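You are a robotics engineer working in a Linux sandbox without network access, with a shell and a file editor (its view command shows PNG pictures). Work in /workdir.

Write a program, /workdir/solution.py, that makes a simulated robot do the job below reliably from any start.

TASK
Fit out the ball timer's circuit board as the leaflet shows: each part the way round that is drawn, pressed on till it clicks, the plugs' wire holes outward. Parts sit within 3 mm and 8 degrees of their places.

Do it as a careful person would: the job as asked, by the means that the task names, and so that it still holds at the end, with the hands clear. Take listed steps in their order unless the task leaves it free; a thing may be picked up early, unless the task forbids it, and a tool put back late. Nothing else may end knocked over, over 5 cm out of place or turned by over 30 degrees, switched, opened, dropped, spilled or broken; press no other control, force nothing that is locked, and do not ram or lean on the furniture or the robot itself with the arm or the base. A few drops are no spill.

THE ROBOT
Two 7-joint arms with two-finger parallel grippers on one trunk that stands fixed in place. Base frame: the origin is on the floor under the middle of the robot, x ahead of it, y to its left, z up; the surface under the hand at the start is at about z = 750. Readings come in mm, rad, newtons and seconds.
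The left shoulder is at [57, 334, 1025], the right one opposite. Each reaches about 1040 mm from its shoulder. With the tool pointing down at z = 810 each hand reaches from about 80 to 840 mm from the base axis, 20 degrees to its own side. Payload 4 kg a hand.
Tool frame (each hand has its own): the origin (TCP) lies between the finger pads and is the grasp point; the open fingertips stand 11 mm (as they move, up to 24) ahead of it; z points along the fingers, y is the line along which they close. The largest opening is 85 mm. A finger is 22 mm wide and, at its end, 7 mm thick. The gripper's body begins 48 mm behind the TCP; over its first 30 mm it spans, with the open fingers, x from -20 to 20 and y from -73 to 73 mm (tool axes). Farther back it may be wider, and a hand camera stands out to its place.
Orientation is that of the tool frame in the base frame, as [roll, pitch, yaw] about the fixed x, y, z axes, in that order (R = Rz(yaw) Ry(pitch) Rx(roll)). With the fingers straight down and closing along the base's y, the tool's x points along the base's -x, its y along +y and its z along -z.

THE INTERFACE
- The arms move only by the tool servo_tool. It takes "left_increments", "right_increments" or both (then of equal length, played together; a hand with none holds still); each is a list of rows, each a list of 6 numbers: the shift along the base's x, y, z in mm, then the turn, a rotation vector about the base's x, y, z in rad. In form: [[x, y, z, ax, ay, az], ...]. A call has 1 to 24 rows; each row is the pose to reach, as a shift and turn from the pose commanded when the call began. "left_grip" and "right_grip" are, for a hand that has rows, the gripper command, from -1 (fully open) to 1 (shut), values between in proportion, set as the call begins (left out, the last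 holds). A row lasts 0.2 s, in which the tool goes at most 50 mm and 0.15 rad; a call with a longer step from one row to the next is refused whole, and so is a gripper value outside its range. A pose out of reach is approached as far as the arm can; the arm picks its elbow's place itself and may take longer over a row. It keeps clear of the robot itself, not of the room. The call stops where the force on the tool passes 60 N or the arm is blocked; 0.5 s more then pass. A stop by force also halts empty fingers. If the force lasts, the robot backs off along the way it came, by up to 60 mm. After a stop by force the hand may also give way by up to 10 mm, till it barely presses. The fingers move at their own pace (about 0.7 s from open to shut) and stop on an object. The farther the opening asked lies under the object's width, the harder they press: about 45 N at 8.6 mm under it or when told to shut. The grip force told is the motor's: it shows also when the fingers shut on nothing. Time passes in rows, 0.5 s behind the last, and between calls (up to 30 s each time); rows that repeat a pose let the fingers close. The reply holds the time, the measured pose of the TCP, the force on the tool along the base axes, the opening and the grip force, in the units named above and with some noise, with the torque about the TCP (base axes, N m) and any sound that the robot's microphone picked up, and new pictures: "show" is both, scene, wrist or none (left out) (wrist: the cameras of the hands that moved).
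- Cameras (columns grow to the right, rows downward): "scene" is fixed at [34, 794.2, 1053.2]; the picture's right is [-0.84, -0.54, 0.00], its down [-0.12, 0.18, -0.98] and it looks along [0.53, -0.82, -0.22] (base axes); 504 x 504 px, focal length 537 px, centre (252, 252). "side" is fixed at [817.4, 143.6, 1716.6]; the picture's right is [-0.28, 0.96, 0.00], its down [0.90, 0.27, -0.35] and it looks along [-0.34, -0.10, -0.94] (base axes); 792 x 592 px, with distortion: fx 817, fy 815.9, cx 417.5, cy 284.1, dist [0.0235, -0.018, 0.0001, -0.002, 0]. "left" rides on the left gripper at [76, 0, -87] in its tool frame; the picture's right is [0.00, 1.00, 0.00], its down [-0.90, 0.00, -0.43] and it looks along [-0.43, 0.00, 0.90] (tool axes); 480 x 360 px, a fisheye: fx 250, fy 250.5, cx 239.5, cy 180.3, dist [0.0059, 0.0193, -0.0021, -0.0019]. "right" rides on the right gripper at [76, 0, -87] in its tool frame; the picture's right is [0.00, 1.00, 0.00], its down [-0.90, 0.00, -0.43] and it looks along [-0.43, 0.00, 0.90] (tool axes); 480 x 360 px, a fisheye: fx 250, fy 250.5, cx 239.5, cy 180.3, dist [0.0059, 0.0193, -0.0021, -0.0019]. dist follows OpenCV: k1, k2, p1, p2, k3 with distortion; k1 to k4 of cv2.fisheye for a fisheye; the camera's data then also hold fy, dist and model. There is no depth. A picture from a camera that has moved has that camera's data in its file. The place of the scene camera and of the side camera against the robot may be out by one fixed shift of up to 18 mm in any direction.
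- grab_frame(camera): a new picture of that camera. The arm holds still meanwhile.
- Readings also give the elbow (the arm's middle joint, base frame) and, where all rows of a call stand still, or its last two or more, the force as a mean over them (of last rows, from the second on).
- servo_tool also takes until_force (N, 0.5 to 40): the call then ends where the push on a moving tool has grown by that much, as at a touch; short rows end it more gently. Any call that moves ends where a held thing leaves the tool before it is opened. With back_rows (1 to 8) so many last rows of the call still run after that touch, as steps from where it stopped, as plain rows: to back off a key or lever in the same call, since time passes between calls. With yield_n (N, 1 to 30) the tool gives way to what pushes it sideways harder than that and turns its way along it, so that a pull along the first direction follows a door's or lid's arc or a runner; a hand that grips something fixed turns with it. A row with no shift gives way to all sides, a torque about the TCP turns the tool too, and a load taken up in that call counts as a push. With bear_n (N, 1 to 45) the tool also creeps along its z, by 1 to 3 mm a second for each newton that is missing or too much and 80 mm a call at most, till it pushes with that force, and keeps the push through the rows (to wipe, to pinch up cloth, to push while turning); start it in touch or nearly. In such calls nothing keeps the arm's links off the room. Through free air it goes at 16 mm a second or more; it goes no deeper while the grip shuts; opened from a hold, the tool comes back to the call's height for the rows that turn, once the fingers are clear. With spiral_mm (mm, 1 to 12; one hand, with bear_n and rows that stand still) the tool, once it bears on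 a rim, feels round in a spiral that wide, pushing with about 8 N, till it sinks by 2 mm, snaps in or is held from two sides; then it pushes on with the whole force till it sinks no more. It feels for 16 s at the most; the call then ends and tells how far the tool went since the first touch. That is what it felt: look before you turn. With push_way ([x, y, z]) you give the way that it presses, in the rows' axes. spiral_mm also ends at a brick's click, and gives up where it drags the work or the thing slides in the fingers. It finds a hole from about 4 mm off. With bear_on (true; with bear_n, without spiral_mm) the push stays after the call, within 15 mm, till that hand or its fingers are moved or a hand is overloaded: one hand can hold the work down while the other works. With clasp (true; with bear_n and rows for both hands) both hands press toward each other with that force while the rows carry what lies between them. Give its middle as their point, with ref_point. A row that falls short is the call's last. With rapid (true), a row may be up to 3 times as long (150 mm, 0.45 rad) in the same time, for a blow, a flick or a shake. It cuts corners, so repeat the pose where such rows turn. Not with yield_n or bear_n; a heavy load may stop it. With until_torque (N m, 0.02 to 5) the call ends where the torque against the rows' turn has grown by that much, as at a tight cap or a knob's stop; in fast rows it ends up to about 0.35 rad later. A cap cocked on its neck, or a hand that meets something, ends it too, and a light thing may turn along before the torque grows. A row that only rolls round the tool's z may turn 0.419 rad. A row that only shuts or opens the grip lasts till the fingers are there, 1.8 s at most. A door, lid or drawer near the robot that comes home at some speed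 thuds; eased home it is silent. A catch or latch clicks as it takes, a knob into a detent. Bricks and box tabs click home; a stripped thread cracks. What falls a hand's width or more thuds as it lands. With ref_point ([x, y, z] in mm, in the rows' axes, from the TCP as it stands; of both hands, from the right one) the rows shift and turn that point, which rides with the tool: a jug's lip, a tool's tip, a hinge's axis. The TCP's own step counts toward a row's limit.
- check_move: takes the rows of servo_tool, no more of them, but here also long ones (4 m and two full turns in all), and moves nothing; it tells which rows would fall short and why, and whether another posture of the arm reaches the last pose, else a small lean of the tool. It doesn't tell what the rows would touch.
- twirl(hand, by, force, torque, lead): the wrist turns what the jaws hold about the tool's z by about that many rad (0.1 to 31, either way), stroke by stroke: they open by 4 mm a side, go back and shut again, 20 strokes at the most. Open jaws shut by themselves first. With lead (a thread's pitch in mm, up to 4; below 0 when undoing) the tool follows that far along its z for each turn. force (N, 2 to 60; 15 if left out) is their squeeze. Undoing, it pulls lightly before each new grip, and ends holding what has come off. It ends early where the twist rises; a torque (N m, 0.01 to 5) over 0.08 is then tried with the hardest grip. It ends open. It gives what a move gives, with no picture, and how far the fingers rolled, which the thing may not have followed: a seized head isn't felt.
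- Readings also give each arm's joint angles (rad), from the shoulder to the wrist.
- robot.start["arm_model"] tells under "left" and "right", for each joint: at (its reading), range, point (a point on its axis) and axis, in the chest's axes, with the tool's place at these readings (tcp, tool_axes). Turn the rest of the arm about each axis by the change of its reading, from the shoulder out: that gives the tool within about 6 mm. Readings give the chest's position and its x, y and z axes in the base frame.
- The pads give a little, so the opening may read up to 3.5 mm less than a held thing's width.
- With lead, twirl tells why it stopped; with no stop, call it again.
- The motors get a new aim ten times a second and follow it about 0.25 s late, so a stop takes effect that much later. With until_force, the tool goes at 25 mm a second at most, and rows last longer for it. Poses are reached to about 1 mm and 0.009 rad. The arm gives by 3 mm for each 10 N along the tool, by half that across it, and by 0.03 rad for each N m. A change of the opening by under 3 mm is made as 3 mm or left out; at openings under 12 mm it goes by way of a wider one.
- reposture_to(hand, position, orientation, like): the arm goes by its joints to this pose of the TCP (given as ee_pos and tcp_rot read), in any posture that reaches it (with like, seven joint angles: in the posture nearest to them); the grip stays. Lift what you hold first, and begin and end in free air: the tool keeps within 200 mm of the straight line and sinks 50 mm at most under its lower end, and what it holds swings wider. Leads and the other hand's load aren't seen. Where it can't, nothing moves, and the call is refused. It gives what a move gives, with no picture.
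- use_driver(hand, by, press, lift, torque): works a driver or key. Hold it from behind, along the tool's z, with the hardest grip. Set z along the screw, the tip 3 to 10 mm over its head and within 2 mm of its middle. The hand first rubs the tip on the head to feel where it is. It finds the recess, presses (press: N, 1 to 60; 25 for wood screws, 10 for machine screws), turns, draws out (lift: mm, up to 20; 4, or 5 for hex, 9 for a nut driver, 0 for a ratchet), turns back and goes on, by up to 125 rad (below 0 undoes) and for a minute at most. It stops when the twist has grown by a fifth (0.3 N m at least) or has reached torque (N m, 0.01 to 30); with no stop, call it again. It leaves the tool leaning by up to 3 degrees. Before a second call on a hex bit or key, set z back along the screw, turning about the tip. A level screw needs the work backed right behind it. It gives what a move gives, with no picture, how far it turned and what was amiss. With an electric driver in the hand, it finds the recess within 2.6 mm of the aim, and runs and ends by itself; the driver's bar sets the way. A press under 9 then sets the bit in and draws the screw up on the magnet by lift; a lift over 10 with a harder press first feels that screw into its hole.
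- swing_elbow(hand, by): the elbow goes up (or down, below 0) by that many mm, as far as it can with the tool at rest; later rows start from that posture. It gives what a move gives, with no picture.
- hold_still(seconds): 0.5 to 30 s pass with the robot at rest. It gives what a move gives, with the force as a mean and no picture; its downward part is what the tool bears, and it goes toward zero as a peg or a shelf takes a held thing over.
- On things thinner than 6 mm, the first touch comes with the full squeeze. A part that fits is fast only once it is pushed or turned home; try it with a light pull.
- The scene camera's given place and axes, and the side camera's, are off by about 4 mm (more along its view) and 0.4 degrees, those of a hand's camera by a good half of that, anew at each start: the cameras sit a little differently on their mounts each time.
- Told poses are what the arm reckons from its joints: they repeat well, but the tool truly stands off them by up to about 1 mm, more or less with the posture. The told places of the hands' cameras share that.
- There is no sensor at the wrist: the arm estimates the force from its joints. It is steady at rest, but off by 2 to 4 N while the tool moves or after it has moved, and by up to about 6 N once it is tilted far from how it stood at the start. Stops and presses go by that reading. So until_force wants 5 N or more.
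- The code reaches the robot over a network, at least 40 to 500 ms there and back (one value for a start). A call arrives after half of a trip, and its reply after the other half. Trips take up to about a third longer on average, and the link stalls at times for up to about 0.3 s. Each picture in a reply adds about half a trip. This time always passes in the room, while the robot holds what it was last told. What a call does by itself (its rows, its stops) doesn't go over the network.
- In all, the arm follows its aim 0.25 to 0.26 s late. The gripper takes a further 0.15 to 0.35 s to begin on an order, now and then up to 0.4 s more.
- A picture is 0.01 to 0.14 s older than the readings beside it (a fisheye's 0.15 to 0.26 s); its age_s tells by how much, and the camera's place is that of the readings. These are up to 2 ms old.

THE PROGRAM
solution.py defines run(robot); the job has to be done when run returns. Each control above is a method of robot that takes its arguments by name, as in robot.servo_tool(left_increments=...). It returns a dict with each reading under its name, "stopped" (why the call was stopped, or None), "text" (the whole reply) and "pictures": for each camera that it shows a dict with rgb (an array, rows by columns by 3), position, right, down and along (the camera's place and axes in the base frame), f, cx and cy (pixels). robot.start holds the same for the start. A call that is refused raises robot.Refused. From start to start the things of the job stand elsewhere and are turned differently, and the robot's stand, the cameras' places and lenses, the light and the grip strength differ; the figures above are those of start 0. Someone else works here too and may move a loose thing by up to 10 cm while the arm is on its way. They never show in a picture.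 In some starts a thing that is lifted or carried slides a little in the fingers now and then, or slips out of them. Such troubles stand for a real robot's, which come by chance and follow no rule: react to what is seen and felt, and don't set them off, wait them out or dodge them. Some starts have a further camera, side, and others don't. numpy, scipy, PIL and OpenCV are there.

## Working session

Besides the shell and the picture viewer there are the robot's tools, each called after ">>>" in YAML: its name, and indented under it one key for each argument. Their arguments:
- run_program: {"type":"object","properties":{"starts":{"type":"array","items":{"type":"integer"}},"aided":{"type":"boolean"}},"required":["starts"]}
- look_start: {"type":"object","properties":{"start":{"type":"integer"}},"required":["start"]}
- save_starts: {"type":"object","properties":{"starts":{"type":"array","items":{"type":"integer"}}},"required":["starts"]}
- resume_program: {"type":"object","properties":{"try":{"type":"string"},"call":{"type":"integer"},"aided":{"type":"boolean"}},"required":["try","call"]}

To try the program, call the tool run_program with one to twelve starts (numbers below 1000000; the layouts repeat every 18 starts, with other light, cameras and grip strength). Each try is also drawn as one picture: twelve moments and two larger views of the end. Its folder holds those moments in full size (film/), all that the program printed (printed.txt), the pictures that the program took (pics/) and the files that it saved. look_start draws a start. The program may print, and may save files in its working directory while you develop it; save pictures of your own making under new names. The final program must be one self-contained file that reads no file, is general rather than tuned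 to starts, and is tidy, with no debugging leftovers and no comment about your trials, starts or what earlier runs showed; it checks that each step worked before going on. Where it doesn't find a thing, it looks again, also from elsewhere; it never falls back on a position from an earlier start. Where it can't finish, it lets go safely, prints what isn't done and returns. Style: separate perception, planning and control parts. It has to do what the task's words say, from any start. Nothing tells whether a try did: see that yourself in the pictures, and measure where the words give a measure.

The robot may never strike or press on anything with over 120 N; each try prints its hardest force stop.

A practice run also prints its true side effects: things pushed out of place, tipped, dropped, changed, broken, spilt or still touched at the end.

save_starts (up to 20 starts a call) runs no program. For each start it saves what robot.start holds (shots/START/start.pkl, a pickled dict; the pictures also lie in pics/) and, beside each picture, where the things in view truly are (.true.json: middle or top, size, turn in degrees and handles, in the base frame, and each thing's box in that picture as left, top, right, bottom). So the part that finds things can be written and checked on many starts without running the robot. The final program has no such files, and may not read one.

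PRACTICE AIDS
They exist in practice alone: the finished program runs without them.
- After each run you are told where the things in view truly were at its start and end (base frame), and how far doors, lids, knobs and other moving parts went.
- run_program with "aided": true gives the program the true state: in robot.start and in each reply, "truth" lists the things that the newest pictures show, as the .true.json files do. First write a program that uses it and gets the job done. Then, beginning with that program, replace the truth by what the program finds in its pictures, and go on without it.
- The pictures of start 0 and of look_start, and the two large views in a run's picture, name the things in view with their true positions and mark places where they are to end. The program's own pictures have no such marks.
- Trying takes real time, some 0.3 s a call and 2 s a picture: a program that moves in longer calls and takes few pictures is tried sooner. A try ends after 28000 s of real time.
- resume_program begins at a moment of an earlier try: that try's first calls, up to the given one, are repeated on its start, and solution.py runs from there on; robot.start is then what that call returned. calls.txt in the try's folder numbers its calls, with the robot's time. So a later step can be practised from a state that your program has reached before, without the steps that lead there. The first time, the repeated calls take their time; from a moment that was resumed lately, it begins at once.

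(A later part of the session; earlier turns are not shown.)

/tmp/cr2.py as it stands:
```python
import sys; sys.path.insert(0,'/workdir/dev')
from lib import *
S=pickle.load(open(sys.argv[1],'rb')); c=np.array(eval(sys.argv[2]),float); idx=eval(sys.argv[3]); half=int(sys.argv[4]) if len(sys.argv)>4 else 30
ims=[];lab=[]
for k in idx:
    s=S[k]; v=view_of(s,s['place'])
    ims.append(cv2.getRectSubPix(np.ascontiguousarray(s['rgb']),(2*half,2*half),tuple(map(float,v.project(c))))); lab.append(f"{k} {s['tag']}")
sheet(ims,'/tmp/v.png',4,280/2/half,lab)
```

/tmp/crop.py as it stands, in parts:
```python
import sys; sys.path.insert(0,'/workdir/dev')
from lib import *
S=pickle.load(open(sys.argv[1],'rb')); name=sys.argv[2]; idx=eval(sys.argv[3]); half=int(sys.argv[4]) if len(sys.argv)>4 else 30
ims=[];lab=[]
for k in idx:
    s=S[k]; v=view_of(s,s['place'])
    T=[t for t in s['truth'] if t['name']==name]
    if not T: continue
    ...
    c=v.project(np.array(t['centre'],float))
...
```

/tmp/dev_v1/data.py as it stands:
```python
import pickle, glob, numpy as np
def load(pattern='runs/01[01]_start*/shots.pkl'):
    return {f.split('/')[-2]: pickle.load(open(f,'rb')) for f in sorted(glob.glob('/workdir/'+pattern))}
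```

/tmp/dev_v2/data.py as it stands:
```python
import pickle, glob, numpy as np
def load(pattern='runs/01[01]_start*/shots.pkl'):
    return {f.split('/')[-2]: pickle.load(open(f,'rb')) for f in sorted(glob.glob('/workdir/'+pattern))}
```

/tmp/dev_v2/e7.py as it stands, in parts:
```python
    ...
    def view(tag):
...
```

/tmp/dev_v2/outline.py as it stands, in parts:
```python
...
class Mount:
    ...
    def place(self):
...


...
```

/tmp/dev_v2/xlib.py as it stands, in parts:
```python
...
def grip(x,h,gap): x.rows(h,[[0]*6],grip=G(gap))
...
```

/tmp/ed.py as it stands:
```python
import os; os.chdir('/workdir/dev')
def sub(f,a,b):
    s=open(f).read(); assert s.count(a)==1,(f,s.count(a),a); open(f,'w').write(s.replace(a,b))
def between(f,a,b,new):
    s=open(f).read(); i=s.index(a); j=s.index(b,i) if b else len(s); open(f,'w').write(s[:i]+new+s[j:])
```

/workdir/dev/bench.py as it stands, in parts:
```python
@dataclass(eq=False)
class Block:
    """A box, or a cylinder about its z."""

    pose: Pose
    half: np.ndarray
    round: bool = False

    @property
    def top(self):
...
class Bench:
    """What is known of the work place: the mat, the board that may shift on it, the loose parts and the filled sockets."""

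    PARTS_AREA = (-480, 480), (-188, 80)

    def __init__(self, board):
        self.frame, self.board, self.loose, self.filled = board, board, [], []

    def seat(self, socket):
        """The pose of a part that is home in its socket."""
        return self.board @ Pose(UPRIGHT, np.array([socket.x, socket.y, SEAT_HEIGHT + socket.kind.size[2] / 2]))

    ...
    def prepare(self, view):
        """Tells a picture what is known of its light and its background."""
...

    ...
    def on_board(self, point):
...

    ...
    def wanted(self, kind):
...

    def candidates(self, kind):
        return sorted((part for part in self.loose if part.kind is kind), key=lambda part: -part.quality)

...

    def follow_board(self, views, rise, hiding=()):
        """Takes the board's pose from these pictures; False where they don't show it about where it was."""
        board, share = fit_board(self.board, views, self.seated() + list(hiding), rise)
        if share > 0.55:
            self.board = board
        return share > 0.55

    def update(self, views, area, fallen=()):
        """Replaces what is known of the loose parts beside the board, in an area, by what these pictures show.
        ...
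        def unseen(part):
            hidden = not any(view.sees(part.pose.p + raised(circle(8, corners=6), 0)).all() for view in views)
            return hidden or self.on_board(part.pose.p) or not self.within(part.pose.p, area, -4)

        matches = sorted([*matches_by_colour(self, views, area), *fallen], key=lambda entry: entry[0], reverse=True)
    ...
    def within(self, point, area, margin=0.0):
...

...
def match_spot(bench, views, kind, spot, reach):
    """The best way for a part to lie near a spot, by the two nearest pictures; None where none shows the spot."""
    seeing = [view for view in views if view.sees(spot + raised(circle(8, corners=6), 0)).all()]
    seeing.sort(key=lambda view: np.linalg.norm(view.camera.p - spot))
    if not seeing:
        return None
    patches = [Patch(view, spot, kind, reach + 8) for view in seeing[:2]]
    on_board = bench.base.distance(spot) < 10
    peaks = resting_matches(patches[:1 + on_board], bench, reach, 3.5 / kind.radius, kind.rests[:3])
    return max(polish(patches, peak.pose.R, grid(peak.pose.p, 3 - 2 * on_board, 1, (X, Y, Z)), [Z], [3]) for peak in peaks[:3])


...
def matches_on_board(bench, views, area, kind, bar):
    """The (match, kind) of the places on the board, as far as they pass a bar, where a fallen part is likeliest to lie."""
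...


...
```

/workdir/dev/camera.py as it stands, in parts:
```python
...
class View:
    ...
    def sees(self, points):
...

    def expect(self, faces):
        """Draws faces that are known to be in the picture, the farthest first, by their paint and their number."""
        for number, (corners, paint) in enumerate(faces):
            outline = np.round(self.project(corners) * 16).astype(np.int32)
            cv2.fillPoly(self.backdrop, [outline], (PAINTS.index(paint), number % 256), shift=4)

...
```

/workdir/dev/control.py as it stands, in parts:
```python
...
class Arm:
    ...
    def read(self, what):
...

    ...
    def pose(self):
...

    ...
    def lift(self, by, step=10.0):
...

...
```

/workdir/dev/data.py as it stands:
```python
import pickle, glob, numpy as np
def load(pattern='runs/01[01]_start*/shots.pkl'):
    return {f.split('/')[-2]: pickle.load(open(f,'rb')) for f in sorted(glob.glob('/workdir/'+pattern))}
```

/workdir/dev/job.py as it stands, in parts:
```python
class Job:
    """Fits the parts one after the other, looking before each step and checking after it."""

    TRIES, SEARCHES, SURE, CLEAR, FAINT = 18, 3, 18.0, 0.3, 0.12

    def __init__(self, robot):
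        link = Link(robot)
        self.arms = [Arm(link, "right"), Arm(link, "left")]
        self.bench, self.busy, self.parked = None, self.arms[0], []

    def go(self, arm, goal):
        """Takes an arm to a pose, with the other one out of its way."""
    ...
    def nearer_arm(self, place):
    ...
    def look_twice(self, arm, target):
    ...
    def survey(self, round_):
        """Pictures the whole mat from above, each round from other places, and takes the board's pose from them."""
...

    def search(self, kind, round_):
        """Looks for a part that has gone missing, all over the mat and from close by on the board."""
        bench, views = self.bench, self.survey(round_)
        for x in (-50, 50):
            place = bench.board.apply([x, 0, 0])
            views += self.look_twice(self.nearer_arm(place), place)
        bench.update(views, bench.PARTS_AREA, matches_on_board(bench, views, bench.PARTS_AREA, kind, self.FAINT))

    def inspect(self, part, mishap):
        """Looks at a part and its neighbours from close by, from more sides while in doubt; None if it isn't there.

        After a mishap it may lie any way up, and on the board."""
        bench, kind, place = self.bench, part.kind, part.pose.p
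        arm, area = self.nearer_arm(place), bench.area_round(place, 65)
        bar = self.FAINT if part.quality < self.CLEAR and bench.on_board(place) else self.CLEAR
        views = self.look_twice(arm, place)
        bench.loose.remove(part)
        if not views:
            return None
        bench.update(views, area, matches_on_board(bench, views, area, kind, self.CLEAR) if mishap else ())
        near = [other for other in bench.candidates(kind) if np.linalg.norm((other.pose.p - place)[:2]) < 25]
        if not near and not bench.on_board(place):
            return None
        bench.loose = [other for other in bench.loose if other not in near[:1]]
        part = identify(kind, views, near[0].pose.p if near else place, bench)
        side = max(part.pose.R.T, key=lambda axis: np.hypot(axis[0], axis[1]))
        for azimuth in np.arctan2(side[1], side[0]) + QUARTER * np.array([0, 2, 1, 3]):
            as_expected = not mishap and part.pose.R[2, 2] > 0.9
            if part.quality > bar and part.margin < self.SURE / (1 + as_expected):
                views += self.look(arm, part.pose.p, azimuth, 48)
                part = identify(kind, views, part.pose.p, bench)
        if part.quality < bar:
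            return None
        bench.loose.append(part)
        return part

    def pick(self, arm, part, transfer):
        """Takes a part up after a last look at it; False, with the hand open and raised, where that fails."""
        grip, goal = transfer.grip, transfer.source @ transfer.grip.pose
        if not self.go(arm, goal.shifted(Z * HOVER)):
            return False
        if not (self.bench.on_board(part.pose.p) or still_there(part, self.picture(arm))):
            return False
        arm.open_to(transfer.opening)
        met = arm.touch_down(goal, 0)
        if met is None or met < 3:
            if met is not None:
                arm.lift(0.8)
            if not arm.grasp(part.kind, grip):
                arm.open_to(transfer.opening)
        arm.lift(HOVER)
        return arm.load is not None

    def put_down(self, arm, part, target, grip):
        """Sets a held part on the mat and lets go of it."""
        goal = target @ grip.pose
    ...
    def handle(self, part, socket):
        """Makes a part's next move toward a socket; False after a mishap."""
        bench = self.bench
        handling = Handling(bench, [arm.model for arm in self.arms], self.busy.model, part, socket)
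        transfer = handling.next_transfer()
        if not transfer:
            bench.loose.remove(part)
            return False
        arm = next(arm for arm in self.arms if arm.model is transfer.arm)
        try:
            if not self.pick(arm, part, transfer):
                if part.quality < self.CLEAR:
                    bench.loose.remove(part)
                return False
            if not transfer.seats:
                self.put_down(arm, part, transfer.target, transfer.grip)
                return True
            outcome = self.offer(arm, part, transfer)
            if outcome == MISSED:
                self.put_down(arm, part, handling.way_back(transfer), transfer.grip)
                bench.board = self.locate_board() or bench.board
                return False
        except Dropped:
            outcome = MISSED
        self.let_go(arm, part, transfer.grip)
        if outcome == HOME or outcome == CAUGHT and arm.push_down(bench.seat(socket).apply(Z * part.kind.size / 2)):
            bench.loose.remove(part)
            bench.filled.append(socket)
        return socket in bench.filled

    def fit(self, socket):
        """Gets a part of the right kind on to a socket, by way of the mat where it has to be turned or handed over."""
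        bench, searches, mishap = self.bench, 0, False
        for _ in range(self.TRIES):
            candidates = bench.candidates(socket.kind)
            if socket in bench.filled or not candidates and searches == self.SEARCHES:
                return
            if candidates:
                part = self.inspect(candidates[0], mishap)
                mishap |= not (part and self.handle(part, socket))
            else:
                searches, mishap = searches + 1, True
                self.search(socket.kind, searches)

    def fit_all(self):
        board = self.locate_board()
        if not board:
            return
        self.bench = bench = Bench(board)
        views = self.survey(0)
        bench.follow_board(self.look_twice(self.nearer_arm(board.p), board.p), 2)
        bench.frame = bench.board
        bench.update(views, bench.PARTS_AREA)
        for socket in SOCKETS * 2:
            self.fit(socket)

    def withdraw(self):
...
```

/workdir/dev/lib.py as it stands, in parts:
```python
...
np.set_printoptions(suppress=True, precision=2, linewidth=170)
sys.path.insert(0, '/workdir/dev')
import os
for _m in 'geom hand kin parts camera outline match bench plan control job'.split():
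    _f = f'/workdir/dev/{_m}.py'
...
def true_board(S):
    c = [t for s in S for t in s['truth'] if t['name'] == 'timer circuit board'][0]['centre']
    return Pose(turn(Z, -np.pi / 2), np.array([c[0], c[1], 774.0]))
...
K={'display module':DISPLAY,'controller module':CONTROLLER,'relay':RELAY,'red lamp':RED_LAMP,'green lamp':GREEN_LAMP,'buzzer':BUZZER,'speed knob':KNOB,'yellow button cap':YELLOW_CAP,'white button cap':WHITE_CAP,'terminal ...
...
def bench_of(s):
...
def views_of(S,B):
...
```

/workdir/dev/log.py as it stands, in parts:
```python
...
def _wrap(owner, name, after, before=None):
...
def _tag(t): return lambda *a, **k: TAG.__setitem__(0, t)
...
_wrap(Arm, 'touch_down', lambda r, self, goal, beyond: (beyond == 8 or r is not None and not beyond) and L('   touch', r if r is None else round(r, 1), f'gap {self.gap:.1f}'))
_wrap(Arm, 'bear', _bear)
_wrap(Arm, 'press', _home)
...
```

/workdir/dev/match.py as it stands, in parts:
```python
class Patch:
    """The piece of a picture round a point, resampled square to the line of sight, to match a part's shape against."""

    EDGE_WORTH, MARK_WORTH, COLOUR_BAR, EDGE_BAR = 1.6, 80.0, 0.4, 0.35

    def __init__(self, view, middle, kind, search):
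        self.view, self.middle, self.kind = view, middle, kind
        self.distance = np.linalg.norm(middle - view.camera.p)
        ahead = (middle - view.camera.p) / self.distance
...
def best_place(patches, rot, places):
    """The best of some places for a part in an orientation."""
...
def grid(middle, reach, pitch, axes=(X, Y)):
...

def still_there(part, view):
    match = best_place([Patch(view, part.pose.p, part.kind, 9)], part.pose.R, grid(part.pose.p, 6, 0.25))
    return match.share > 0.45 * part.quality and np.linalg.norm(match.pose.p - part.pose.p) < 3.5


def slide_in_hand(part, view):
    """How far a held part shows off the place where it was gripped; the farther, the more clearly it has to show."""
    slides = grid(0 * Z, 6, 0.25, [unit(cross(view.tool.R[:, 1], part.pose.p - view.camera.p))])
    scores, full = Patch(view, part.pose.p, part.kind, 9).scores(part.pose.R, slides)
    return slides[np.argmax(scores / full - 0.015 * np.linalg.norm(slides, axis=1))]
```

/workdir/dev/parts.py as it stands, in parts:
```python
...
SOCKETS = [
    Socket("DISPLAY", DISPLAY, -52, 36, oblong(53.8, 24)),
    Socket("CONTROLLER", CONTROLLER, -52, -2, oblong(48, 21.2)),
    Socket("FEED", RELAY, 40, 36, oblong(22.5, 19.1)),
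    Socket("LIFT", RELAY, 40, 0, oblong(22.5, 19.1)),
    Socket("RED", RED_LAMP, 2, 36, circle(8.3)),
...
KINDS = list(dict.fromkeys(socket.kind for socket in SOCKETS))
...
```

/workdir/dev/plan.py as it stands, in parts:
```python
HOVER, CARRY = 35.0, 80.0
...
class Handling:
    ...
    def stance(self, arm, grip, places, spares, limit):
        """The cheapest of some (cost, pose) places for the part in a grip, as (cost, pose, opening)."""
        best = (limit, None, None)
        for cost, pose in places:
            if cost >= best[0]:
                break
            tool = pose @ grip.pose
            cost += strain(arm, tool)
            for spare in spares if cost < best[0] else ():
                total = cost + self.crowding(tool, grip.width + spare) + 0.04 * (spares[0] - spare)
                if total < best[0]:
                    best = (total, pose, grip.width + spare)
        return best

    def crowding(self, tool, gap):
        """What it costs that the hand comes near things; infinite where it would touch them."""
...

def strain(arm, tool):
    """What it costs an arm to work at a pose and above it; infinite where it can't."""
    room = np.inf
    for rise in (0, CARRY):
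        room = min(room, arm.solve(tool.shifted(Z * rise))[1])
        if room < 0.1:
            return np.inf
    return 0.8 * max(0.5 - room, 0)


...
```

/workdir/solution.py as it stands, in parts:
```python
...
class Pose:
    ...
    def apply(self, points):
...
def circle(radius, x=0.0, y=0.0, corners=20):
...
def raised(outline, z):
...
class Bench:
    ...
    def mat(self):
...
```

View /tmp/v.png

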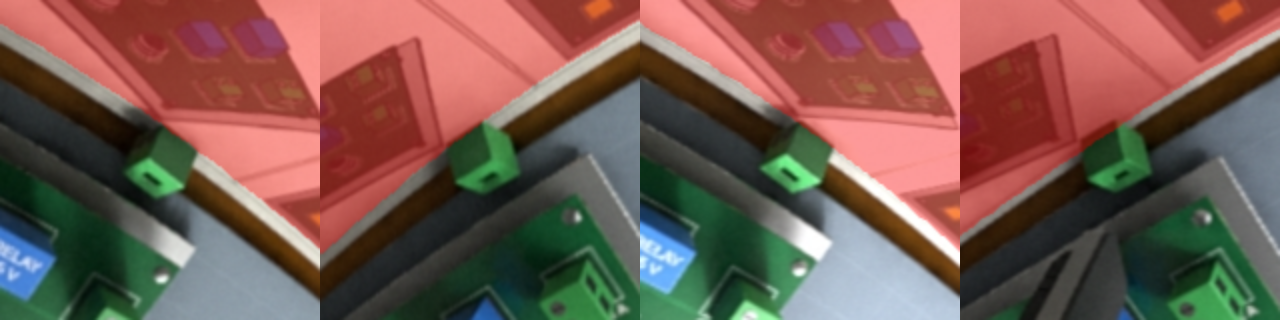

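```bash
cd /workdir/dev; sed -i 's/PARTS_AREA = (-480, 480), (-188, 80)/PARTS_AREA = (-480, 480), (-188, 88)/' bench.py; cat > /tmp/t1.py <<'E'
import sys; sys.path.insert(0,'/workdir/dev')
from lib import *
S=pickle.load(open(sys.argv[1],'rb')); last={}
for k,s in enumerate(S):
    if not s['filled']: continue
    B=bench_of(s)
    for t in s['truth']:
        key=None
        if t['name']=='timer circuit board': key='board'
        for x in B.filled:
            if K.get(t['name']) is x.kind and np.linalg.norm(B.seat(x).p-t['centre'])<7 and not x.kind.round: key=x.label
        if key:
            v=(t['yaw'],t['tilt'],*t['centre'])
            if key not in last or np.abs(np.subtract(v,last[key])).max()>1: print(k,f"t{s['read']['t']:.0f}",s['tag'],key,v); last[key]=v
E
python3 /tmp/t1.py ../runs/023_start50/shots.pkl; grep -E "==|STOP|FAILED|RESCUE|TOP|False" ../runs/023_start50/log.txt | cut -c1-140
```

```text
22 t349 inspect DISPLAY (-90.0, 0, 726.0, 62.0, 786.0)
24 t369 pick board (-90.0, 0, 690.0, 10.0, 770.0)
34 t586 inspect CONTROLLER (-90.0, 0, 688.0, 62.0, 784.0)
38 t637 inspect FEED (-90.0, 1, 726.0, -30.0, 785.0)
57 t938 inspect LIFT (-90.0, 0, 690.0, -30.0, 785.0)
124 t1850 inspect YELLOW (-90.0, 0, 653.0, 80.0, 782.0)
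128 t1912 inspect WHITE (0.0, 0, 653.0, 46.0, 782.0)
133 t1997 inspect FEED (-90.0, 3, 726.0, -31.0, 786.0)
137 t2047 inspect GATE A (-90.0, 0, 720.0, -68.0, 784.0)
141 t2113 inspect FEED (-94.0, 3, 726.0, -31.0, 786.0)
141 t2113 inspect LIFT (-97.0, 1, 689.0, -30.0, 785.0)
147 t2264 inspect FEED (-95.0, 1, 725.0, -31.0, 786.0)
147 t2264 inspect LIFT (-95.0, 1, 689.0, -31.0, 785.0)
71 == DISPLAY
331 == CONTROLLER
573 == FEED
632 == LIFT
924 == RED
1131 == GREEN
1243 == SPEED
1305 == BUZZER
1646 == YELLOW
1844 == WHITE
1899 == GATE A
1957   plan c845 R RESCUE lean 10>10 w22+4 cost 2.7 cover 0.25
1992    PICK FAILED gap 25.2
2042 == GATE B
2073    PICK FAILED gap 27.7
2109    PICK FAILED gap 27.2
2144    PICK FAILED gap 31.1
2183    PICK FAILED gap 31.1
2192   plan c939 R RESCUE lean 45>45 w19+8 cost 3.4 cover 0.21
```

```bash
cd /workdir/dev; sed -n '/== GATE A/,$p' ../runs/023_start50/log.txt | grep -v board | cut -c1-130; python3 /tmp/cr2.py ../runs/023_start50/shots.pkl '[705,-45,783]' '[131,132,133,134,139,140,141,142,143,144,145,146]' 60
```

```text
1899 == GATE A
1918   ident #129 n2 q 0.81 m 39 err [-0.5 0.2 0.8] t0/0 y0
1918   plan c824 R seat lean 10>10 w15+16 cost 0.5 cover 0.71
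1930    pick #130 True q 0.84 moved [1.2 -1.0]
1942    TEST DROP c834 [51 3.6 48.7]
1947    DROPPED at [712 -42.2 852]
1957   loose #132 termi0.48[51 15.8 7.5]
1957   ident #132 n2 q 0.52 m 39 err [0.3 -0.7 -0.8] t0/0 y1
1957   plan c845 R RESCUE lean 10>10 w22+4 cost 2.7 cover 0.25
1990    touch 3.8 gap 25.5
1992    PICK FAILED gap 25.2
2004   ident #134 n2 q 0.75 m 44 err [-0.1 0.1 0.3] t0/0 y1
2004   plan c857 R seat lean 0>0 w16+16 cost 0.7 cover 0.81
2011    pick #135 True q 0.66 moved [-0.2 -0.2]
2026    seat #136 slide [-0.2 -0.0 -0.1] was err [0.1 -0.1 -0.9] t0/1 y0
2039    home c874 True z [4.3 2.6 -0.9 -0.8] Fz 6 12 19 4 side 4 tilt 1 xy [0.1 0.7] rot 0.6
2042 == GATE B
2052   ident #138 n2 q 0.51 m 40 err [-0.5 0.1 -0.7] t0/0 y1
2052   plan c882 R stage lean -10>-10 w15+12 cost 3.2 cover 0.20
2073    PICK FAILED gap 27.7
2083   loose #140 termi0.47[50 15.8 7.5]
2083   ident #140 n2 q 0.51 m 35 err [-0.4 0.1 -0.4] t0/0 y1
2083   plan c896 R stage lean -10>-10 w15+12 cost 3.2 cover 0.20
2109    PICK FAILED gap 27.2
2119   loose #142 termi0.50[50 15.0 9.0]
2119   ident #142 n2 q 0.51 m 38 err [-0.5 -0.2 0.1] t0/0 y1
2119   plan c910 R stage lean -10>-10 w15+16 cost 3.1 cover 0.20
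2144    PICK FAILED gap 31.1
2154   loose #144 termi0.49[50 14.2 8.5]
2154   ident #144 n2 q 0.51 m 34 err [-1.0 -0.2 -0.2] t0/0 y1
2154   plan c924 R stage lean 0>0 w15+16 cost 2.0 cover 0.45
2183    PICK FAILED gap 31.1
2192   loose #146 termi0.47[52 15.8 7.5]
2192   ident #146 n2 q 0.51 m 37 err [0.3 -1.3 -0.9] t0/0 y-1
2192   plan c939 R RESCUE lean 45>45 w19+8 cost 3.4 cover 0.21
2255    touch 2.3 gap 15.1
2269   ident #148 n2 q 0.82 m 21 err [-0.4 -0.5 0.6] t0/0 y0
2269   plan c963 R seat lean 0>-0 w16+16 cost 0.3 cover 0.81
2281    pick #149 True q 0.82 moved [1.2 0.5]
2303    seat #150 slide [1.6 -0.0 1.2] was err [-0.7 0.1 -0.3] t0/1 y0
2318    home c986 True z [5.3 3.2 0.2 0.2 0.2] Fz 6 14 19 6 4 side 3 tilt 2 xy [-0.0 -1.3] rot 0.9
2330 end real 2863 pics 151 [76 0.4 -90] [74 0.6 -86]
```

View /tmp/v.png

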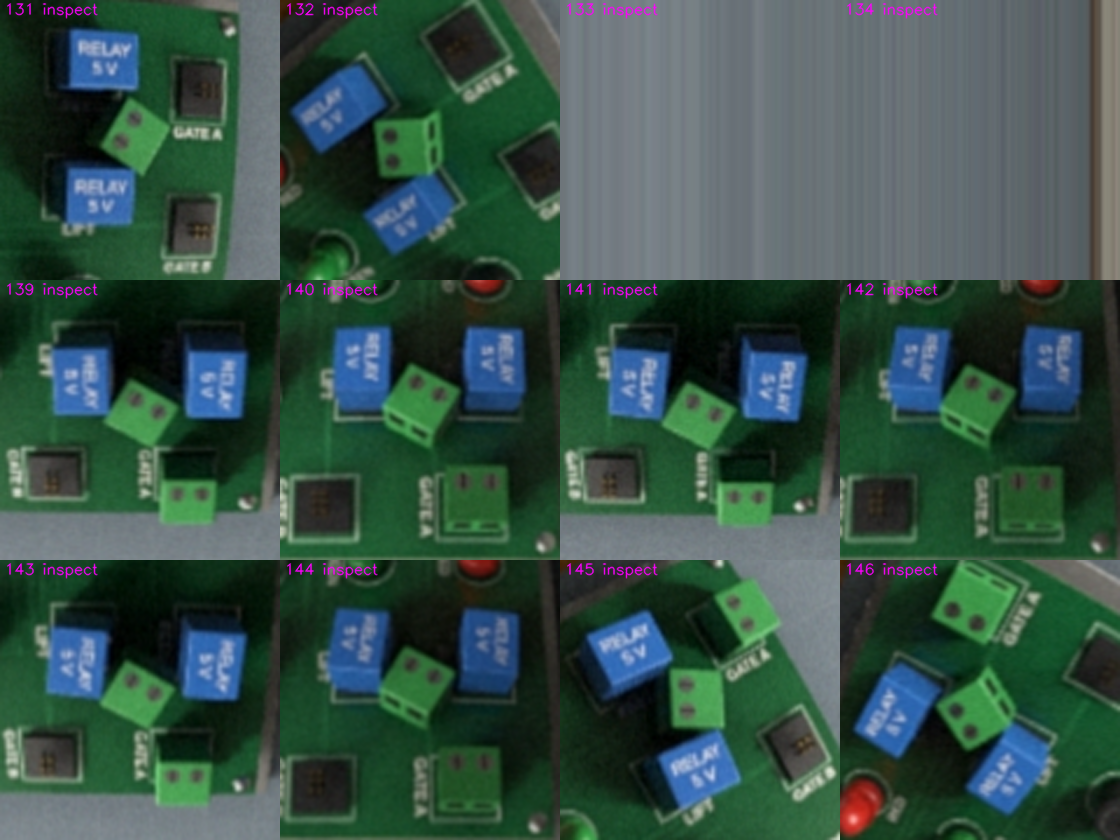

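```bash
cd /workdir/runs; python3 - <<'E'
import re,glob
for f in sorted(glob.glob('02[1-3]_*/log.txt')):
    L=open(f).read().split('\n'); sec=''; o=[]; ms=[]
    for i,l in enumerate(L):
        if ' == ' in l: sec=l.split('== ')[1][:6]
        m=re.search(r'ident #(\d+) n(\d) q (\S+) m (\S+) err \[(.*)\] t(\d+)/(\d+) y(\S+)',l)
        if m and 'plan' in L[i+1]:
            e=max(abs(float(x)) for x in m[5].split())
            if abs(int(m[6])-int(m[7]))>15 or abs(float(m[8]))>6 or e>3: o.append(f'{sec}#{m[1]} n{m[2]} q{m[3]} m{m[4]} e{e} t{m[6]}/{m[7]} y{m[8]} {"seat" if "seat" in L[i+1] else ""}')
            elif 'seat' in L[i+1] and float(m[4])<15: ms.append(f'{sec[:3]}n{m[2]}m{m[4]}')
    print(f[:11],'WRONG',o,'low',*ms)
E
```

```text
021_start27 WRONG ['FEED#63 n4 q0.82 m0 e0.5 t90/29 y-180 ', 'GATE B#264 n2 q0.76 m47 e0.4 t0/90 y0 ', 'GATE B#267 n2 q0.78 m44 e0.4 t0/90 y0 seat'] low BUZn4m13
021_start28 WRONG ['SPEED#137 n5 q0.45 m18 e0.8 t0/90 y0 seat', 'SPEED#143 n4 q0.38 m15 e0.8 t0/90 y0 seat', 'SPEED#151 n5 q0.46 m17 e1.1 t0/90 y0 seat', 'SPEED#158 n4 q0.37 m19 e2.5 t0/90 y0 seat', 'SPEED#166 n5 q0.42 m18 e1.4 t0/90 y0 seat', 'SPEED#173 n4 q0.39 m18 e2.3 t0/90 y0 seat', 'SPEED#193 n5 q0.41 m17 e0.4 t0/90 y0 seat', 'SPEED#199 n5 q0.43 m17 e0.4 t0/90 y0 seat', 'SPEED#206 n4 q0.47 m15 e0.8 t0/90 y0 seat', 'BUZZER#223 n4 q0.35 m1 e1.4 t90/73 y0 ', 'SPEED#344 n2 q0.50 m27 e2.3 t0/90 y0 seat', 'SPEED#352 n5 q0.35 m18 e2.3 t0/90 y0 seat', 'SPEED#359 n4 q0.41 m18 e2.3 t0/90 y0 seat', 'SPEED#364 n4 q0.40 m18 e2.3 t0/90 y0 seat', 'SPEED#382 n4 q0.43 m16 e1.6 t0/90 y0 seat', 'SPEED#390 n5 q0.44 m14 e1.4 t0/90 y0 seat', 'SPEED#398 n5 q0.45 m17 e1.3 t0/90 y0 seat', 'SPEED#403 n4 q0.38 m14 e1.8 t0/90 y0 seat', 'SPEED#421 n4 q0.46 m14 e0.4 t0/92 y0 seat', 'SPEED#429 n5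 q0.44 m17 e0.7 t0/92 y0 seat'] low
022_start42 WRONG [] low
022_start43 WRONG [] low
022_start47 WRONG [] low
022_start52 WRONG [] low YELn2m14
023_start49 WRONG [] low
023_start50 WRONG [] low YELn2m11
023_start51 WRONG ['DISPLA#17 n4 q0.38 m3 e3.2 t180/168 y0 ', 'CONTRO#78 n2 q0.37 minf e6.0 t22/32 y-1 ', 'CONTRO#81 n2 q0.38 m126 e6.0 t41/32 y-1 ', 'CONTRO#84 n2 q0.40 m137 e6.0 t21/32 y-1 ', 'CONTRO#87 n2 q0.42 m121 e6.0 t19/32 y-1 '] low
023_start53 WRONG [] low
```

```bash
cd /workdir/dev; sed -n '/== CONTROLLER/,/== FEED/p' ../runs/023_start51/log.txt | grep -v board | cut -c1-130 | head -40; python3 /tmp/crop.py ../runs/023_start51/shots.pkl 'controller module' '[77,78,80,81,83,84]' 60
```

```text
628 == CONTROLLER
667   ident #59 n2 q 0.62 m inf err [-0.2 0.3 0.7] t0/0 y-1
667   plan c213 R seat lean 10>10 w45+16 cost 0.7 cover 0.57
690    pick #60 True q 0.63 moved [0.2 0.5]
707    STOP c226 servo_tool stopped in row 12 (right hand): the held thing left the tool; the commanded pose is now the measured o
707    DROPPED at [656 44.6 832]
720   ident #62 n2 q 0.13 m 3 err [1.5 23.6 5.1] t90/34 y-4
720   NOT THERE [-84 -34.7 9.0] 1.00 LIES [-52 -27.4 9.6]t34
720   SEARCH
807   loose #72 contr0.36[-51 -24.5 9.6] termi0.80 termi0.84 relay0.66 green0.90 speed0.74 yello0.88 buzze0.73 white0.77 relay0.44
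807   searched LIES [-52 -27.5 9.6]t34
846   ident #74 n2 q 0.47 m inf err [1.7 0.1 0.0] t32/34 y0
846   plan c270 L stage lean 2>-30 w45+16 cost 2.4 cover 0.36
905    GO FAILED left [643 170 809] [647 165 829]
907    touch 38.9 gap 44.9
925   NOT THERE [-206 -38.4 -8.5] 1.00 LIES [-149 -41.1 -0.4]t32
942   ident #78 n2 q 0.37 m inf err [1.0 2.0 -6.0] t22/32 y-1
942   plan c299 L stage lean 20>0 w18+16 cost 1.4 cover 0.72
974    pick #79 False q 0.37 moved [1.2 -4.5]
974    PICK FAILED gap 85.2
983   ident #81 n2 q 0.38 m 126 err [3.0 2.3 -6.0] t41/32 y-1
983   plan c309 L RESCUE lean 11>-30 w40+8 cost 2.4 cover 0.38
1008    pick #82 False q 0.32 moved [-0.8 -3.5]
1008    PICK FAILED gap 85.2
1017   ident #84 n2 q 0.40 m 137 err [1.3 2.2 -6.0] t21/32 y-1
1017   plan c318 L stage lean 20>0 w18+16 cost 1.3 cover 0.72
1036    pick #85 False q 0.38 moved [0.2 -4.2]
1036    PICK FAILED gap 85.2
1045   ident #87 n2 q 0.42 m 121 err [1.3 1.4 -6.0] t19/32 y-1
1045   plan c327 L stage lean -18>0 w18+16 cost 1.2 cover 0.72
1072    pick #88 True q 0.55 moved [0.0 1.5]
1090    touch -0.5 gap 18.4
1105   ident #90 n2 q 0.66 m inf err [0.8 -0.3 -0.0] t0/0 y-1
1105   plan c349 L seat lean 0>0 w45+16 cost 0.6 cover 0.72
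1119    pick #91 True q 0.67 moved [0.2 -0.2]
1132    seat #92 slide [-0.4 -0.0 -0.3] was err [0.7 -0.7 -0.7] t0/0 y-0
1144    home c366 True z [4.1 2.5 -1.4 -1.4] Fz 7 12 18 4 side 5 tilt 1 xy [-0.4 0.5] rot 0.8
1148 == FEED
```

View /tmp/v.png

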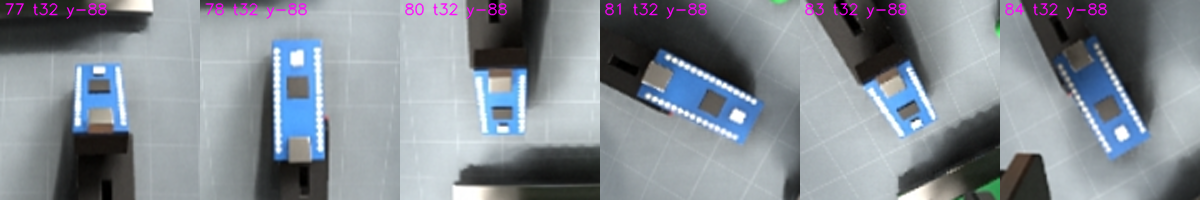

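```bash
cat > /tmp/e.py <<'E'
exec(open('/tmp/ed.py').read())
sub('plan.py','''            cost += strain(arm, tool)
            for spare in spares if cost < best[0] else ():
                total = cost + self.crowding(tool, grip.width + spare) + 0.04 * (spares[0] - spare)
''','''            cost += strain(arm, tool) + sum(resembles(tool, failed) for failed in self.bench.failed_picks)
            shut = self.crowding(tool, grip.width) if cost < best[0] else np.inf
            for spare in spares if cost + shut < best[0] else ():
                total = cost + max(shut, self.crowding(tool, grip.width + spare)) + 0.04 * (spares[0] - spare)
''')
sub('plan.py','''def strain(arm, tool):''','''def resembles(tool, other):
    """Whether two tool poses have the fingers at much the same place."""
    return np.linalg.norm(tool.p - other.p) < 6 and np.abs(np.diag(tool.R.T @ other.R)).min() > 0.97


def strain(arm, tool):''')
sub('bench.py','''        self.frame, self.board, self.loose, self.filled = board, board, [], []
''','''        self.frame, self.board, self.loose, self.filled, self.failed_picks = board, board, [], [], []
''')
between('bench.py','    def candidates(','    def follow_board(','''    def ranked(self, kind):
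        return sorted((part for part in self.loose if part.kind is kind), key=lambda part: -part.quality)

    def candidates(self, kind):
        """The parts of a kind in the order to take them: what clearly lies on the board is in the way, and goes first."""
        free = [part for part in self.ranked(kind) if not part.stuck]
        return sorted(free, key=lambda part: not (part.quality > CLEAR and self.on_board(part.pose.p)))

    def likely_parts(self):
        """The loose parts that are taken for real: the plain finds, and the best of each kind that is still wanted."""
        return [part for kind in KINDS for rank, part in enumerate(self.ranked(kind))
                if rank < self.wanted(kind) or part.quality > 0.45]

''')
sub('parts.py','''@dataclass(eq=False)
class Part:
    kind: Kind
    pose: Pose
    quality: float = 1.0
    margin: float = 0.0''','''@dataclass(eq=False)
class Part:
    """A loose part: how clearly it shows, by how much its pose beats other ways of lying, and whether no grip reaches it."""

    kind: Kind
    pose: Pose
    quality: float = 1.0
    margin: float = 0.0
    stuck: bool = False''')
sub('match.py','class Patch:','CLEAR, FAINT = 0.3, 0.12\n\n\nclass Patch:')
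s=open('job.py').read()
s=s.replace('TRIES, SEARCHES, SURE, CLEAR, FAINT = 18, 3, 18.0, 0.3, 0.12','TRIES, SEARCHES, SURE = 20, 3, 18.0').replace('self.CLEAR','CLEAR').replace('self.FAINT','FAINT')
open('job.py','w').write(s)
sub('job.py','''        if not transfer:
            bench.loose.remove(part)
            return False
''','''        if not transfer:
            part.stuck = True
            return False
''')
sub('job.py','''        arm.lift(HOVER)
        return arm.load is not None
''','''        arm.lift(HOVER)
        if arm.load is None:
            self.bench.failed_picks.append(goal)
        return arm.load is not None
''')
between('job.py','            candidates = bench.candidates(socket.kind)','    def fit_all','''            candidates = bench.candidates(socket.kind)
            if socket in bench.filled or not candidates and searches == self.SEARCHES:
                return
            if not candidates or not searches and len(candidates) < bench.wanted(socket.kind):
                searches, mishap = searches + 1, True
                self.search(socket.kind, searches)
            else:
                part = self.inspect(candidates[0], mishap)
                mishap |= not (part and self.handle(part, socket))

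''')
E
python3 /tmp/e.py; cd /workdir/dev; python3 /tmp/g1.py; cat /tmp/p2.py | head -50
```

```text
160 q0.64 m1 tilt 53 [-0.5  -0.5  -1.15] (False, 21, np.float64(16.0), np.float64(32.0), np.float64(2.4), np.float64(0.31))
172 q0.60 m7 tilt 52 [ 0.5   1.   -0.65] (False, 12, np.float64(16.0), np.float64(32.0), np.float64(2.9), np.float64(0.18))
184 q0.45 m6 tilt 0 [-1.    0.    0.85] (True, -20, np.float64(21.7), np.float64(29.7), np.float64(1.9), np.float64(0.42))
54 q0.69 m54 tilt 104 [-0.75 -0.5   0.19] (True, 0, np.float64(15.5), np.float64(23.5), np.float64(1.9), np.float64(0.41))
66 q0.70 m57 tilt 104 [0.5  0.5  1.59] (True, 0, np.float64(15.5), np.float64(23.5), np.float64(1.8), np.float64(0.46))
exec(open('/workdir/dev/lib.py').read())
st=pickle.load(open('/workdir/shots/0/start.pkl','rb'))
ARMS=[ArmModel(st['arm_model'][h],np.array(st['chest position']),st['chest axes']) for h in ('left','right')]
def lean(R): return np.degrees(np.arctan2(R[2,0],-R[2,2]))
seed=int(sys.argv[1]); N=int(sys.argv[2]); only=eval(sys.argv[3]) if len(sys.argv)>3 else None
rng=np.random.default_rng(seed); none=0; tot=0; T=[]
for n in range(N):
    i=n%12; sock=SOCKETS[i]; kind=sock.kind
    B=Bench(Pose(turn(Z,-np.pi/2),np.array([rng.choice([740,740,790]),rng.choice([-90,10,60]),774.]))); B.filled=SOCKETS[:i]
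    F=B.fittings(); dense=np.vstack([kind.hull*k for k in (1,.6,.3)]+[c.mean(0)[None] for c,_,_ in kind.faces]+[dashes(c,4)[:,:3] for c,_,_ in kind.faces if len(c)==4])
    for _ in range(3000):
        R=turn(Z,rng.uniform(0,7))@kind.rests[rng.integers(len(kind.rests))]
        pose=Pose(R,B.board.apply([rng.uniform(-85,85),rng.uniform(-50,50),kind.drop(R)]))
        if clearance(pose.apply(dense),F)>0: break
    else: continue
    if only and n not in only: continue
    part=Part(kind,pose); B.loose=[part]; t0=time.time()
    p=plan_move(B,ARMS,ARMS[0],part,sock) if 'plan_move' in globals() else Handling(B,ARMS,ARMS[0],part,sock).next_transfer()
    T.append(time.time()-t0); tot+=1
    if not p or only: none+=not p; print(n,kind.name[:9],np.round(B.board.inverse().apply(pose.p)),'t%.0f'%np.degrees(angle_between(R[:,2],Z)),'%.0fs'%T[-1], p and f"L{lean((p.source@p.grip.pose).R):.0f} w{p.grip.width:.0f}+{p.opening-p.grip.width:.0f} c{p.cost:.1f} cov{pad_cover(kind,p.grip.pose,p.grip.width):.2f}",flush=True)
print('none',none,'of',tot,'time',np.mean(T),max(T))
```

```bash
cd /workdir/dev; (timeout 560 python3 /tmp/p2.py 1 60 > /tmp/o1 2>&1 &  timeout 560 python3 /tmp/p2.py 2 60 > /tmp/o2 2>&1; wait); cat /tmp/o1 /tmp/o2
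```

```text
29 green lam [-15.  24.  10.] t0 9s None
40 red lamp [-73.  16.  10.] t0 10s None
none 2 of 60 time 4.283943827946981 19.84264874458313
none 0 of 60 time 4.069303500652313 12.920062065124512
```

```bash
cat > /tmp/f1.py <<'E'
import sys; sys.path.insert(0,'/workdir/dev')
from lib import *
from collections import defaultdict
full,empty,rev=defaultdict(list),defaultdict(list),defaultdict(list)
for f in sys.argv[1:]:
    S=pickle.load(open(f'/workdir/runs/{f}/shots.pkl','rb'))
    ks=[k for k,s in enumerate(S) if s.get('update') and s['update'][0]>=10]
    seen=set()
    for k in ks:
        key=len(S[k]['filled'])
        if key in seen: continue
        seen.add(key)
        B=bench_of(S[k]); was=B.filled; B.filled=[]
        V=views_of(S[k-3:k+1],B)
        for x in SOCKETS:
            seat=B.seat(x); vs=V[:2] if x.x<0 else V[2:]
            P=[Patch(v,seat.p,x.kind,5) for v in vs]
            m=best_place(P,seat.R,grid(seat.p,2,0.5,(X,Y,Z)))
            (full if x in was else empty)[x.label].append(m.share)
for x in SOCKETS: print(x.label,'full',np.sort(full[x.label])[:6],'empty',np.sort(empty[x.label])[::-1][:5])
E
cd /workdir/dev; python3 /tmp/f1.py 022_start43 023_start49 023_start50 023_start51 023_start53 021_start27 021_start28
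```

```text
DISPLAY full [0.2  0.2  0.21 0.21 0.23 0.23] empty [-0.18 -0.2 ]
CONTROLLER full [0.41 0.42 0.42 0.43 0.43 0.43] empty [-0.23]
FEED full [0.67 0.71 0.71 0.72 0.73 0.73] empty [-0.43]
LIFT full [0.6  0.61 0.64 0.65 0.65 0.65] empty [-0.41]
RED full [0.44 0.49 0.5  0.51 0.52 0.52] empty [-0.28 -0.32 -0.32 -0.32]
GREEN full [0.43 0.44 0.44 0.46 0.46 0.47] empty [-0.08 -0.1  -0.11 -0.11 -0.11]
SPEED full [0.15 0.15 0.16 0.29 0.32 0.35] empty [-0.12 -0.13 -0.28 -0.3  -0.3 ]
BUZZER full [0.07 0.07 0.07 0.07 0.1  0.11] empty [-0.17 -0.19 -0.19 -0.19 -0.19]
YELLOW full [0.3  0.47 0.48 0.49 0.58 0.64] empty [-0.32 -0.32 -0.32 -0.32 -0.32]
WHITE full [0.26 0.27 0.29 0.3  0.33] empty [-0.2  -0.22 -0.23 -0.23 -0.23]
GATE A full [0.51 0.56 0.57 0.59 0.61 0.62] empty [-0.13 -0.13 -0.14 -0.14 -0.15]
GATE B full [0.39 0.5  0.51 0.55] empty [-0.08 -0.11 -0.11 -0.15 -0.17]
```

```bash
cat > /tmp/e.py <<'E'
exec(open('/tmp/ed.py').read())
between('job.py','    def search(','    def inspect(','''    def look_over_board(self):
        places = self.bench.board.apply([[-50, 0, 0], [50, 0, 0]])
        return [view for place in places for view in self.look_twice(self.nearer_arm(place), place)]

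    def search(self, kind, round_):
        """Looks for a part that has gone missing, all over the mat and from close by on the board."""
        bench, views = self.bench, self.survey(round_) + self.look_over_board()
        bench.update(views, bench.PARTS_AREA, matches_on_board(bench, views, bench.PARTS_AREA, kind, FAINT))

    def check_board(self):
        """Strikes off the sockets whose part has clicked in but doesn't show there any more."""
        bench, views = self.bench, self.look_over_board()
        if bench.follow_board(views, 2):
            bare = Bench(bench.board)
            views = [bare.prepare(view) for view in views]
            bench.filled = [socket for socket in bench.filled if not shows_empty(views, socket.kind, bench.seat(socket))]

''')
sub('job.py','''        for socket in SOCKETS * 2:
            self.fit(socket)
''','''        for _ in range(self.ROUNDS):
            if len(bench.filled) < len(SOCKETS):
                for socket in SOCKETS:
                    self.fit(socket)
                self.check_board()
''')
sub('job.py','TRIES, SEARCHES, SURE = 20, 3, 18.0','ROUNDS, TRIES, SEARCHES, SURE = 2, 20, 3, 18.0')
sub('camera.py','''        for number, (corners, paint) in enumerate(faces):''','''        self.backdrop[:] = 0
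        for number, (corners, paint) in enumerate(faces):''')
sub('match.py','''def slide_in_hand(''','''def shows_empty(views, kind, seat):
    """Whether the two nearest pictures, which expect a bare board, speak against a part at its seat."""
    patches = [Patch(view, seat.p, kind, 5) for view in nearest_views(views, seat.p)]
    return bool(patches) and best_place(patches, seat.R, grid(seat.p, 2, 0.5, (X, Y, Z))).share < -0.04


def slide_in_hand(''')
sub('match.py','''def still_there(''','''def nearest_views(views, point):
    """The two nearest of the pictures that show a point."""
    seeing = [view for view in views if view.sees(point + raised(circle(8, corners=6), 0)).all()]
    return sorted(seeing, key=lambda view: np.linalg.norm(view.camera.p - point))[:2]


def still_there(''')
sub('bench.py','''    seeing = [view for view in views if view.sees(spot + raised(circle(8, corners=6), 0)).all()]
    seeing.sort(key=lambda view: np.linalg.norm(view.camera.p - spot))
    if not seeing:
        return None
    patches = [Patch(view, spot, kind, reach + 8) for view in seeing[:2]]
''','''    patches = [Patch(view, spot, kind, reach + 8) for view in nearest_views(views, spot)]
    if not patches:
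        return None
''')
sub('bench.py','''            hidden = not any(view.sees(part.pose.p + raised(circle(8, corners=6), 0)).all() for view in views)
            return hidden or self.on_board(part.pose.p) or not self.within(part.pose.p, area, -4)
''','''            place = part.pose.p
            return not nearest_views(views, place) or self.on_board(place) or not self.within(place, area, -4)
''')
sub('log.py',"_wrap(Arm, 'bear', _bear)","""def _empty(r, views, kind, seat):
    P = [Patch(view, seat.p, kind, 5) for view in nearest_views(views, seat.p)]
    CHECK.append(f"{kind.name[:3]} {best_place(P, seat.R, grid(seat.p, 2, 0.5, (X, Y, Z))).share:.2f}" if P else 'unseen')
CHECK = []
_wrap(G, 'shows_empty', _empty)
_wrap(Job, 'check_board', lambda *a: (L('CHECK', *CHECK), CHECK.clear()), _tag('check'))
_wrap(Arm, 'bear', _bear)""")
E
python3 /tmp/e.py; cd /workdir/dev; cat mk.sh | head -0; ./mk.sh final; python3 -m pyflakes ../solution.py 2>&1 | head; awk 'length>125' ../solution.py | wc -l; awk '{ if (length>m) m=length } END {print m}' ../solution.py
python3 - <<'E'
import re,ast
s=open('/workdir/solution.py').read(); t=ast.parse(s)
names=set()
for n in ast.walk(t):
    if isinstance(n,(ast.FunctionDef,ast.ClassDef)): names.add(n.name)
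    if isinstance(n,ast.Assign):
        for x in n.targets:
            for y in ast.walk(x):
                if isinstance(y,ast.Name): names.add(y.id)
                if isinstance(y,ast.Attribute): names.add(y.attr)
print([n for n in names if len(re.findall(r'\b'+n+r'\b',s))<2])
E
```

```text
1735 lines
python3.13: No module named pyflakes
12
134
['run', '__matmul__', '__lt__']
```

```bash
cd /workdir/dev; cat > mk.sh <<'E'
#!/bin/bash
# mk.sh [final]
cd /workdir/dev
python3 - "$1" <<'PY'
import sys
read=lambda n: open(n+'.py').read().strip()
bar='# '+'-'*118
sections=[('Models: geometry, the robot, the parts and the board (mm and rad, in the base frame unless told otherwise)','geom hand kin parts'),
 ('Perception: what the hand cameras show of the board and the parts','camera outline match bench'),
 ('Planning: grips, moves, viewpoints and routes; nothing here moves the robot','plan'),
 ('Control: the arms, their grippers and their cameras','control'),
 ('The job: the steps in their order, their checks and what follows a mishap','job')]
s=read('head')+'\n'
for title,names in sections:
    s+=f'\n\n{bar}\n# {title}\n{bar}\n\n'+'\n\n\n'.join(map(read,names.split()))+'\n'
if sys.argv[1]!='final': s+=open('log.py').read()
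open('../solution.py','w').write(s); compile(s,'s','exec'); print(len(s.splitlines()),'lines')
PY
E
cat > head.py <<'E'
"""Fits out the ball timer's circuit board as its leaflet shows.

The hand cameras find the board by its printed outlines, and the parts by matching their shapes. The parts are taken in
the leaflet's order; one that lies the wrong way up or out of the fitting arm's reach goes by way of the mat. Each is
pressed on to its pins till its click is heard, and a last look checks that all of them sit on the board.
"""

import functools
import itertools
from dataclasses import dataclass, field, replace

import cv2
import numpy as np
from scipy.spatial import ConvexHull
from scipy.spatial.transform import Rotation
E
python3 - <<'E'
s=open('geom.py').read(); open('geom.py','w').write(s[s.index('X, Y, Z'):])
s=open('lib.py').read(); open('lib.py','w').write(s.replace("'geom hand","'head geom hand"))
E
./mk.sh final; for f in geom hand kin parts camera outline match bench plan control job; do awk -v f=$f 'length>120 {print f":"FNR":"length": "$0}' $f.py; done
```

```text
1763 lines
hand:52:125:     link = np.vstack([lattice((-19, 19), (inner + 2, inner + 32), (tip - 34, tip - 50)), lattice((-19, 19), (6, 74), [-76])])
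parts:70:123:         self.faces = [(corners - middle, colour, layer) for layer, faces in enumerate(solids) for corners, colour in faces]
parts:115:123:               [Marking(UPSIDE_DOWN, 6, circle(8), circle(3.2), contrast=0.8)], [UPRIGHT, UPSIDE_DOWN, ON_ENDS[0]], ways=24)
parts:151:125:     """A loose part: how clearly it shows, by how much its pose beats other ways of lying, and whether no grip reaches it."""
camera:13:124:         self.camera = Pose(np.array([picture["right"], picture["down"], picture["along"]]).T, np.array(picture["position"]))
camera:80:124:     maps["black"] = np.maximum(maps["metal"] * ramp(level, 0.05, -0.25), ramp(level, -0.7, -1.1) * ramp(strength, 0.5, 0.3))
outline:31:121:     votes = np.clip(response, 0, 0.3)[np.arange(len(across)), np.round((offsets - steps[0]) * 4).astype(int)].sum(axis=1)
outline:65:129:     """The camera's place in the tool frame that puts the open fingers where they show, and the share of their edges that fit."""
outline:71:123:     fits = [fit_outline(view.tool.shifted(view.camera.R[:, 2] * depth), pictures, spread, 12) for depth in range(-8, 9, 2)]
match:28:130:         layers += [layer * self.EDGE_WORTH * self.pitch * (1 - lined) for layer in (sharp * cosine, sharp * sine, -self.EDGE_BAR)]
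match:38:124:         paints, slack = backdrop[..., 0], cv2.getStructuringElement(cv2.MORPH_ELLIPSE, (2 * int(1.5 / self.pitch) + 3,) * 2)
match:47:122:         return usual, cv2.morphologyEx(backdrop, cv2.MORPH_GRADIENT, slack).any(axis=-1) | (paints == PAINTS.index("any"))
match:65:129:         looks[1:len(normals) + 1, 0] = np.c_[self.paint * lit, np.c_[0.7 * normals, np.ones(len(normals))] * (0.25 + 0.75 * lit)]
match:74:131:         fit = sum(cv2.matchTemplate(layer, np.ascontiguousarray(drawn), cv2.TM_CCORR) for layer, drawn in zip(self.layers, sketch))
match:165:122:     margin = top - max([rating for rating, match in rated if not alike(kind, match.pose.R, best.pose.R)], default=-np.inf)
bench:39:123:     """What is known of the work place: the mat, the board that may shift on it, the loose parts and the filled sockets."""
bench:82:128:         flat += [(raised(oblong(*BASE_SIZE), z), "pale") for z in (-PCB_OVER_MAT, -8)] + [(raised(oblong(*PCB_SIZE), 0), "pcb")]
bench:85:131:         flat += [(raised(socket.outline * 0.9 + [socket.x, socket.y], z), "black") for socket in SOCKETS for z in (0, SEAT_HEIGHT)]
bench:90:129:             faces += [(seat.apply(corners), paint) for (corners, paint, _), normal in zip(socket.kind.faces, socket.kind.normals)
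bench:132:122:         """The parts of a kind in the order to take them: what clearly lies on the board is in the way, and goes first."""
bench:161:127:         return all(low - margin < value < high + margin for value, (low, high) in zip(self.frame.inverse().apply(point), area))
bench:219:127:     return max(polish(patches, peak.pose.R, grid(peak.pose.p, 3 - 2 * on_board, 1, (X, Y, Z)), [Z], [3]) for peak in peaks[:3])
bench:236:123:     """The (match, kind) of the places on the board, as far as they pass a bar, where a fallen part is likeliest to lie."""
bench:239:124:     matches = [match for match in matches if match and match.share > bar and bench.base.distance(match.pose.p - 40 * Z) < 4]
plan:7:121:     """How far off the pads' middle and how high a part may be held, by how little of it, and with what room to spare."""
plan:22:123:     """Where the tool holds a part, in the part's frame; its width between the pads, and that once they have squared it."""
plan:162:134:         return self.stance(transfer.arm, transfer.grip, sorted(places, key=lambda place: place[0]), [9], np.inf)[1] or transfer.source
plan:269:124:     """The tool poses at which a part may meet its pins, the likeliest first, where it seems to have slid in the fingers."""
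control:18:122:         self.clicks += sum("heard" in line and ("snap" in line or "click" in line) for line in reply["text"].splitlines())
control:138:124:         """Sinks to a pose and up to a little beyond it, slowly at the end; tells how far over it the tool met something."""
control:149:128:         """Sinks on to what stands at a pose and bears ever harder, till it clicks or `go_on(heights)` is false; then eases off.
control:166:127:         """Pushes a held part on to its pins, hard only where it gives; tells whether it is HOME, CAUGHT or has MISSED them."""
job:82:121:             bench.filled = [socket for socket in bench.filled if not shows_empty(views, socket.kind, bench.seat(socket))]
```

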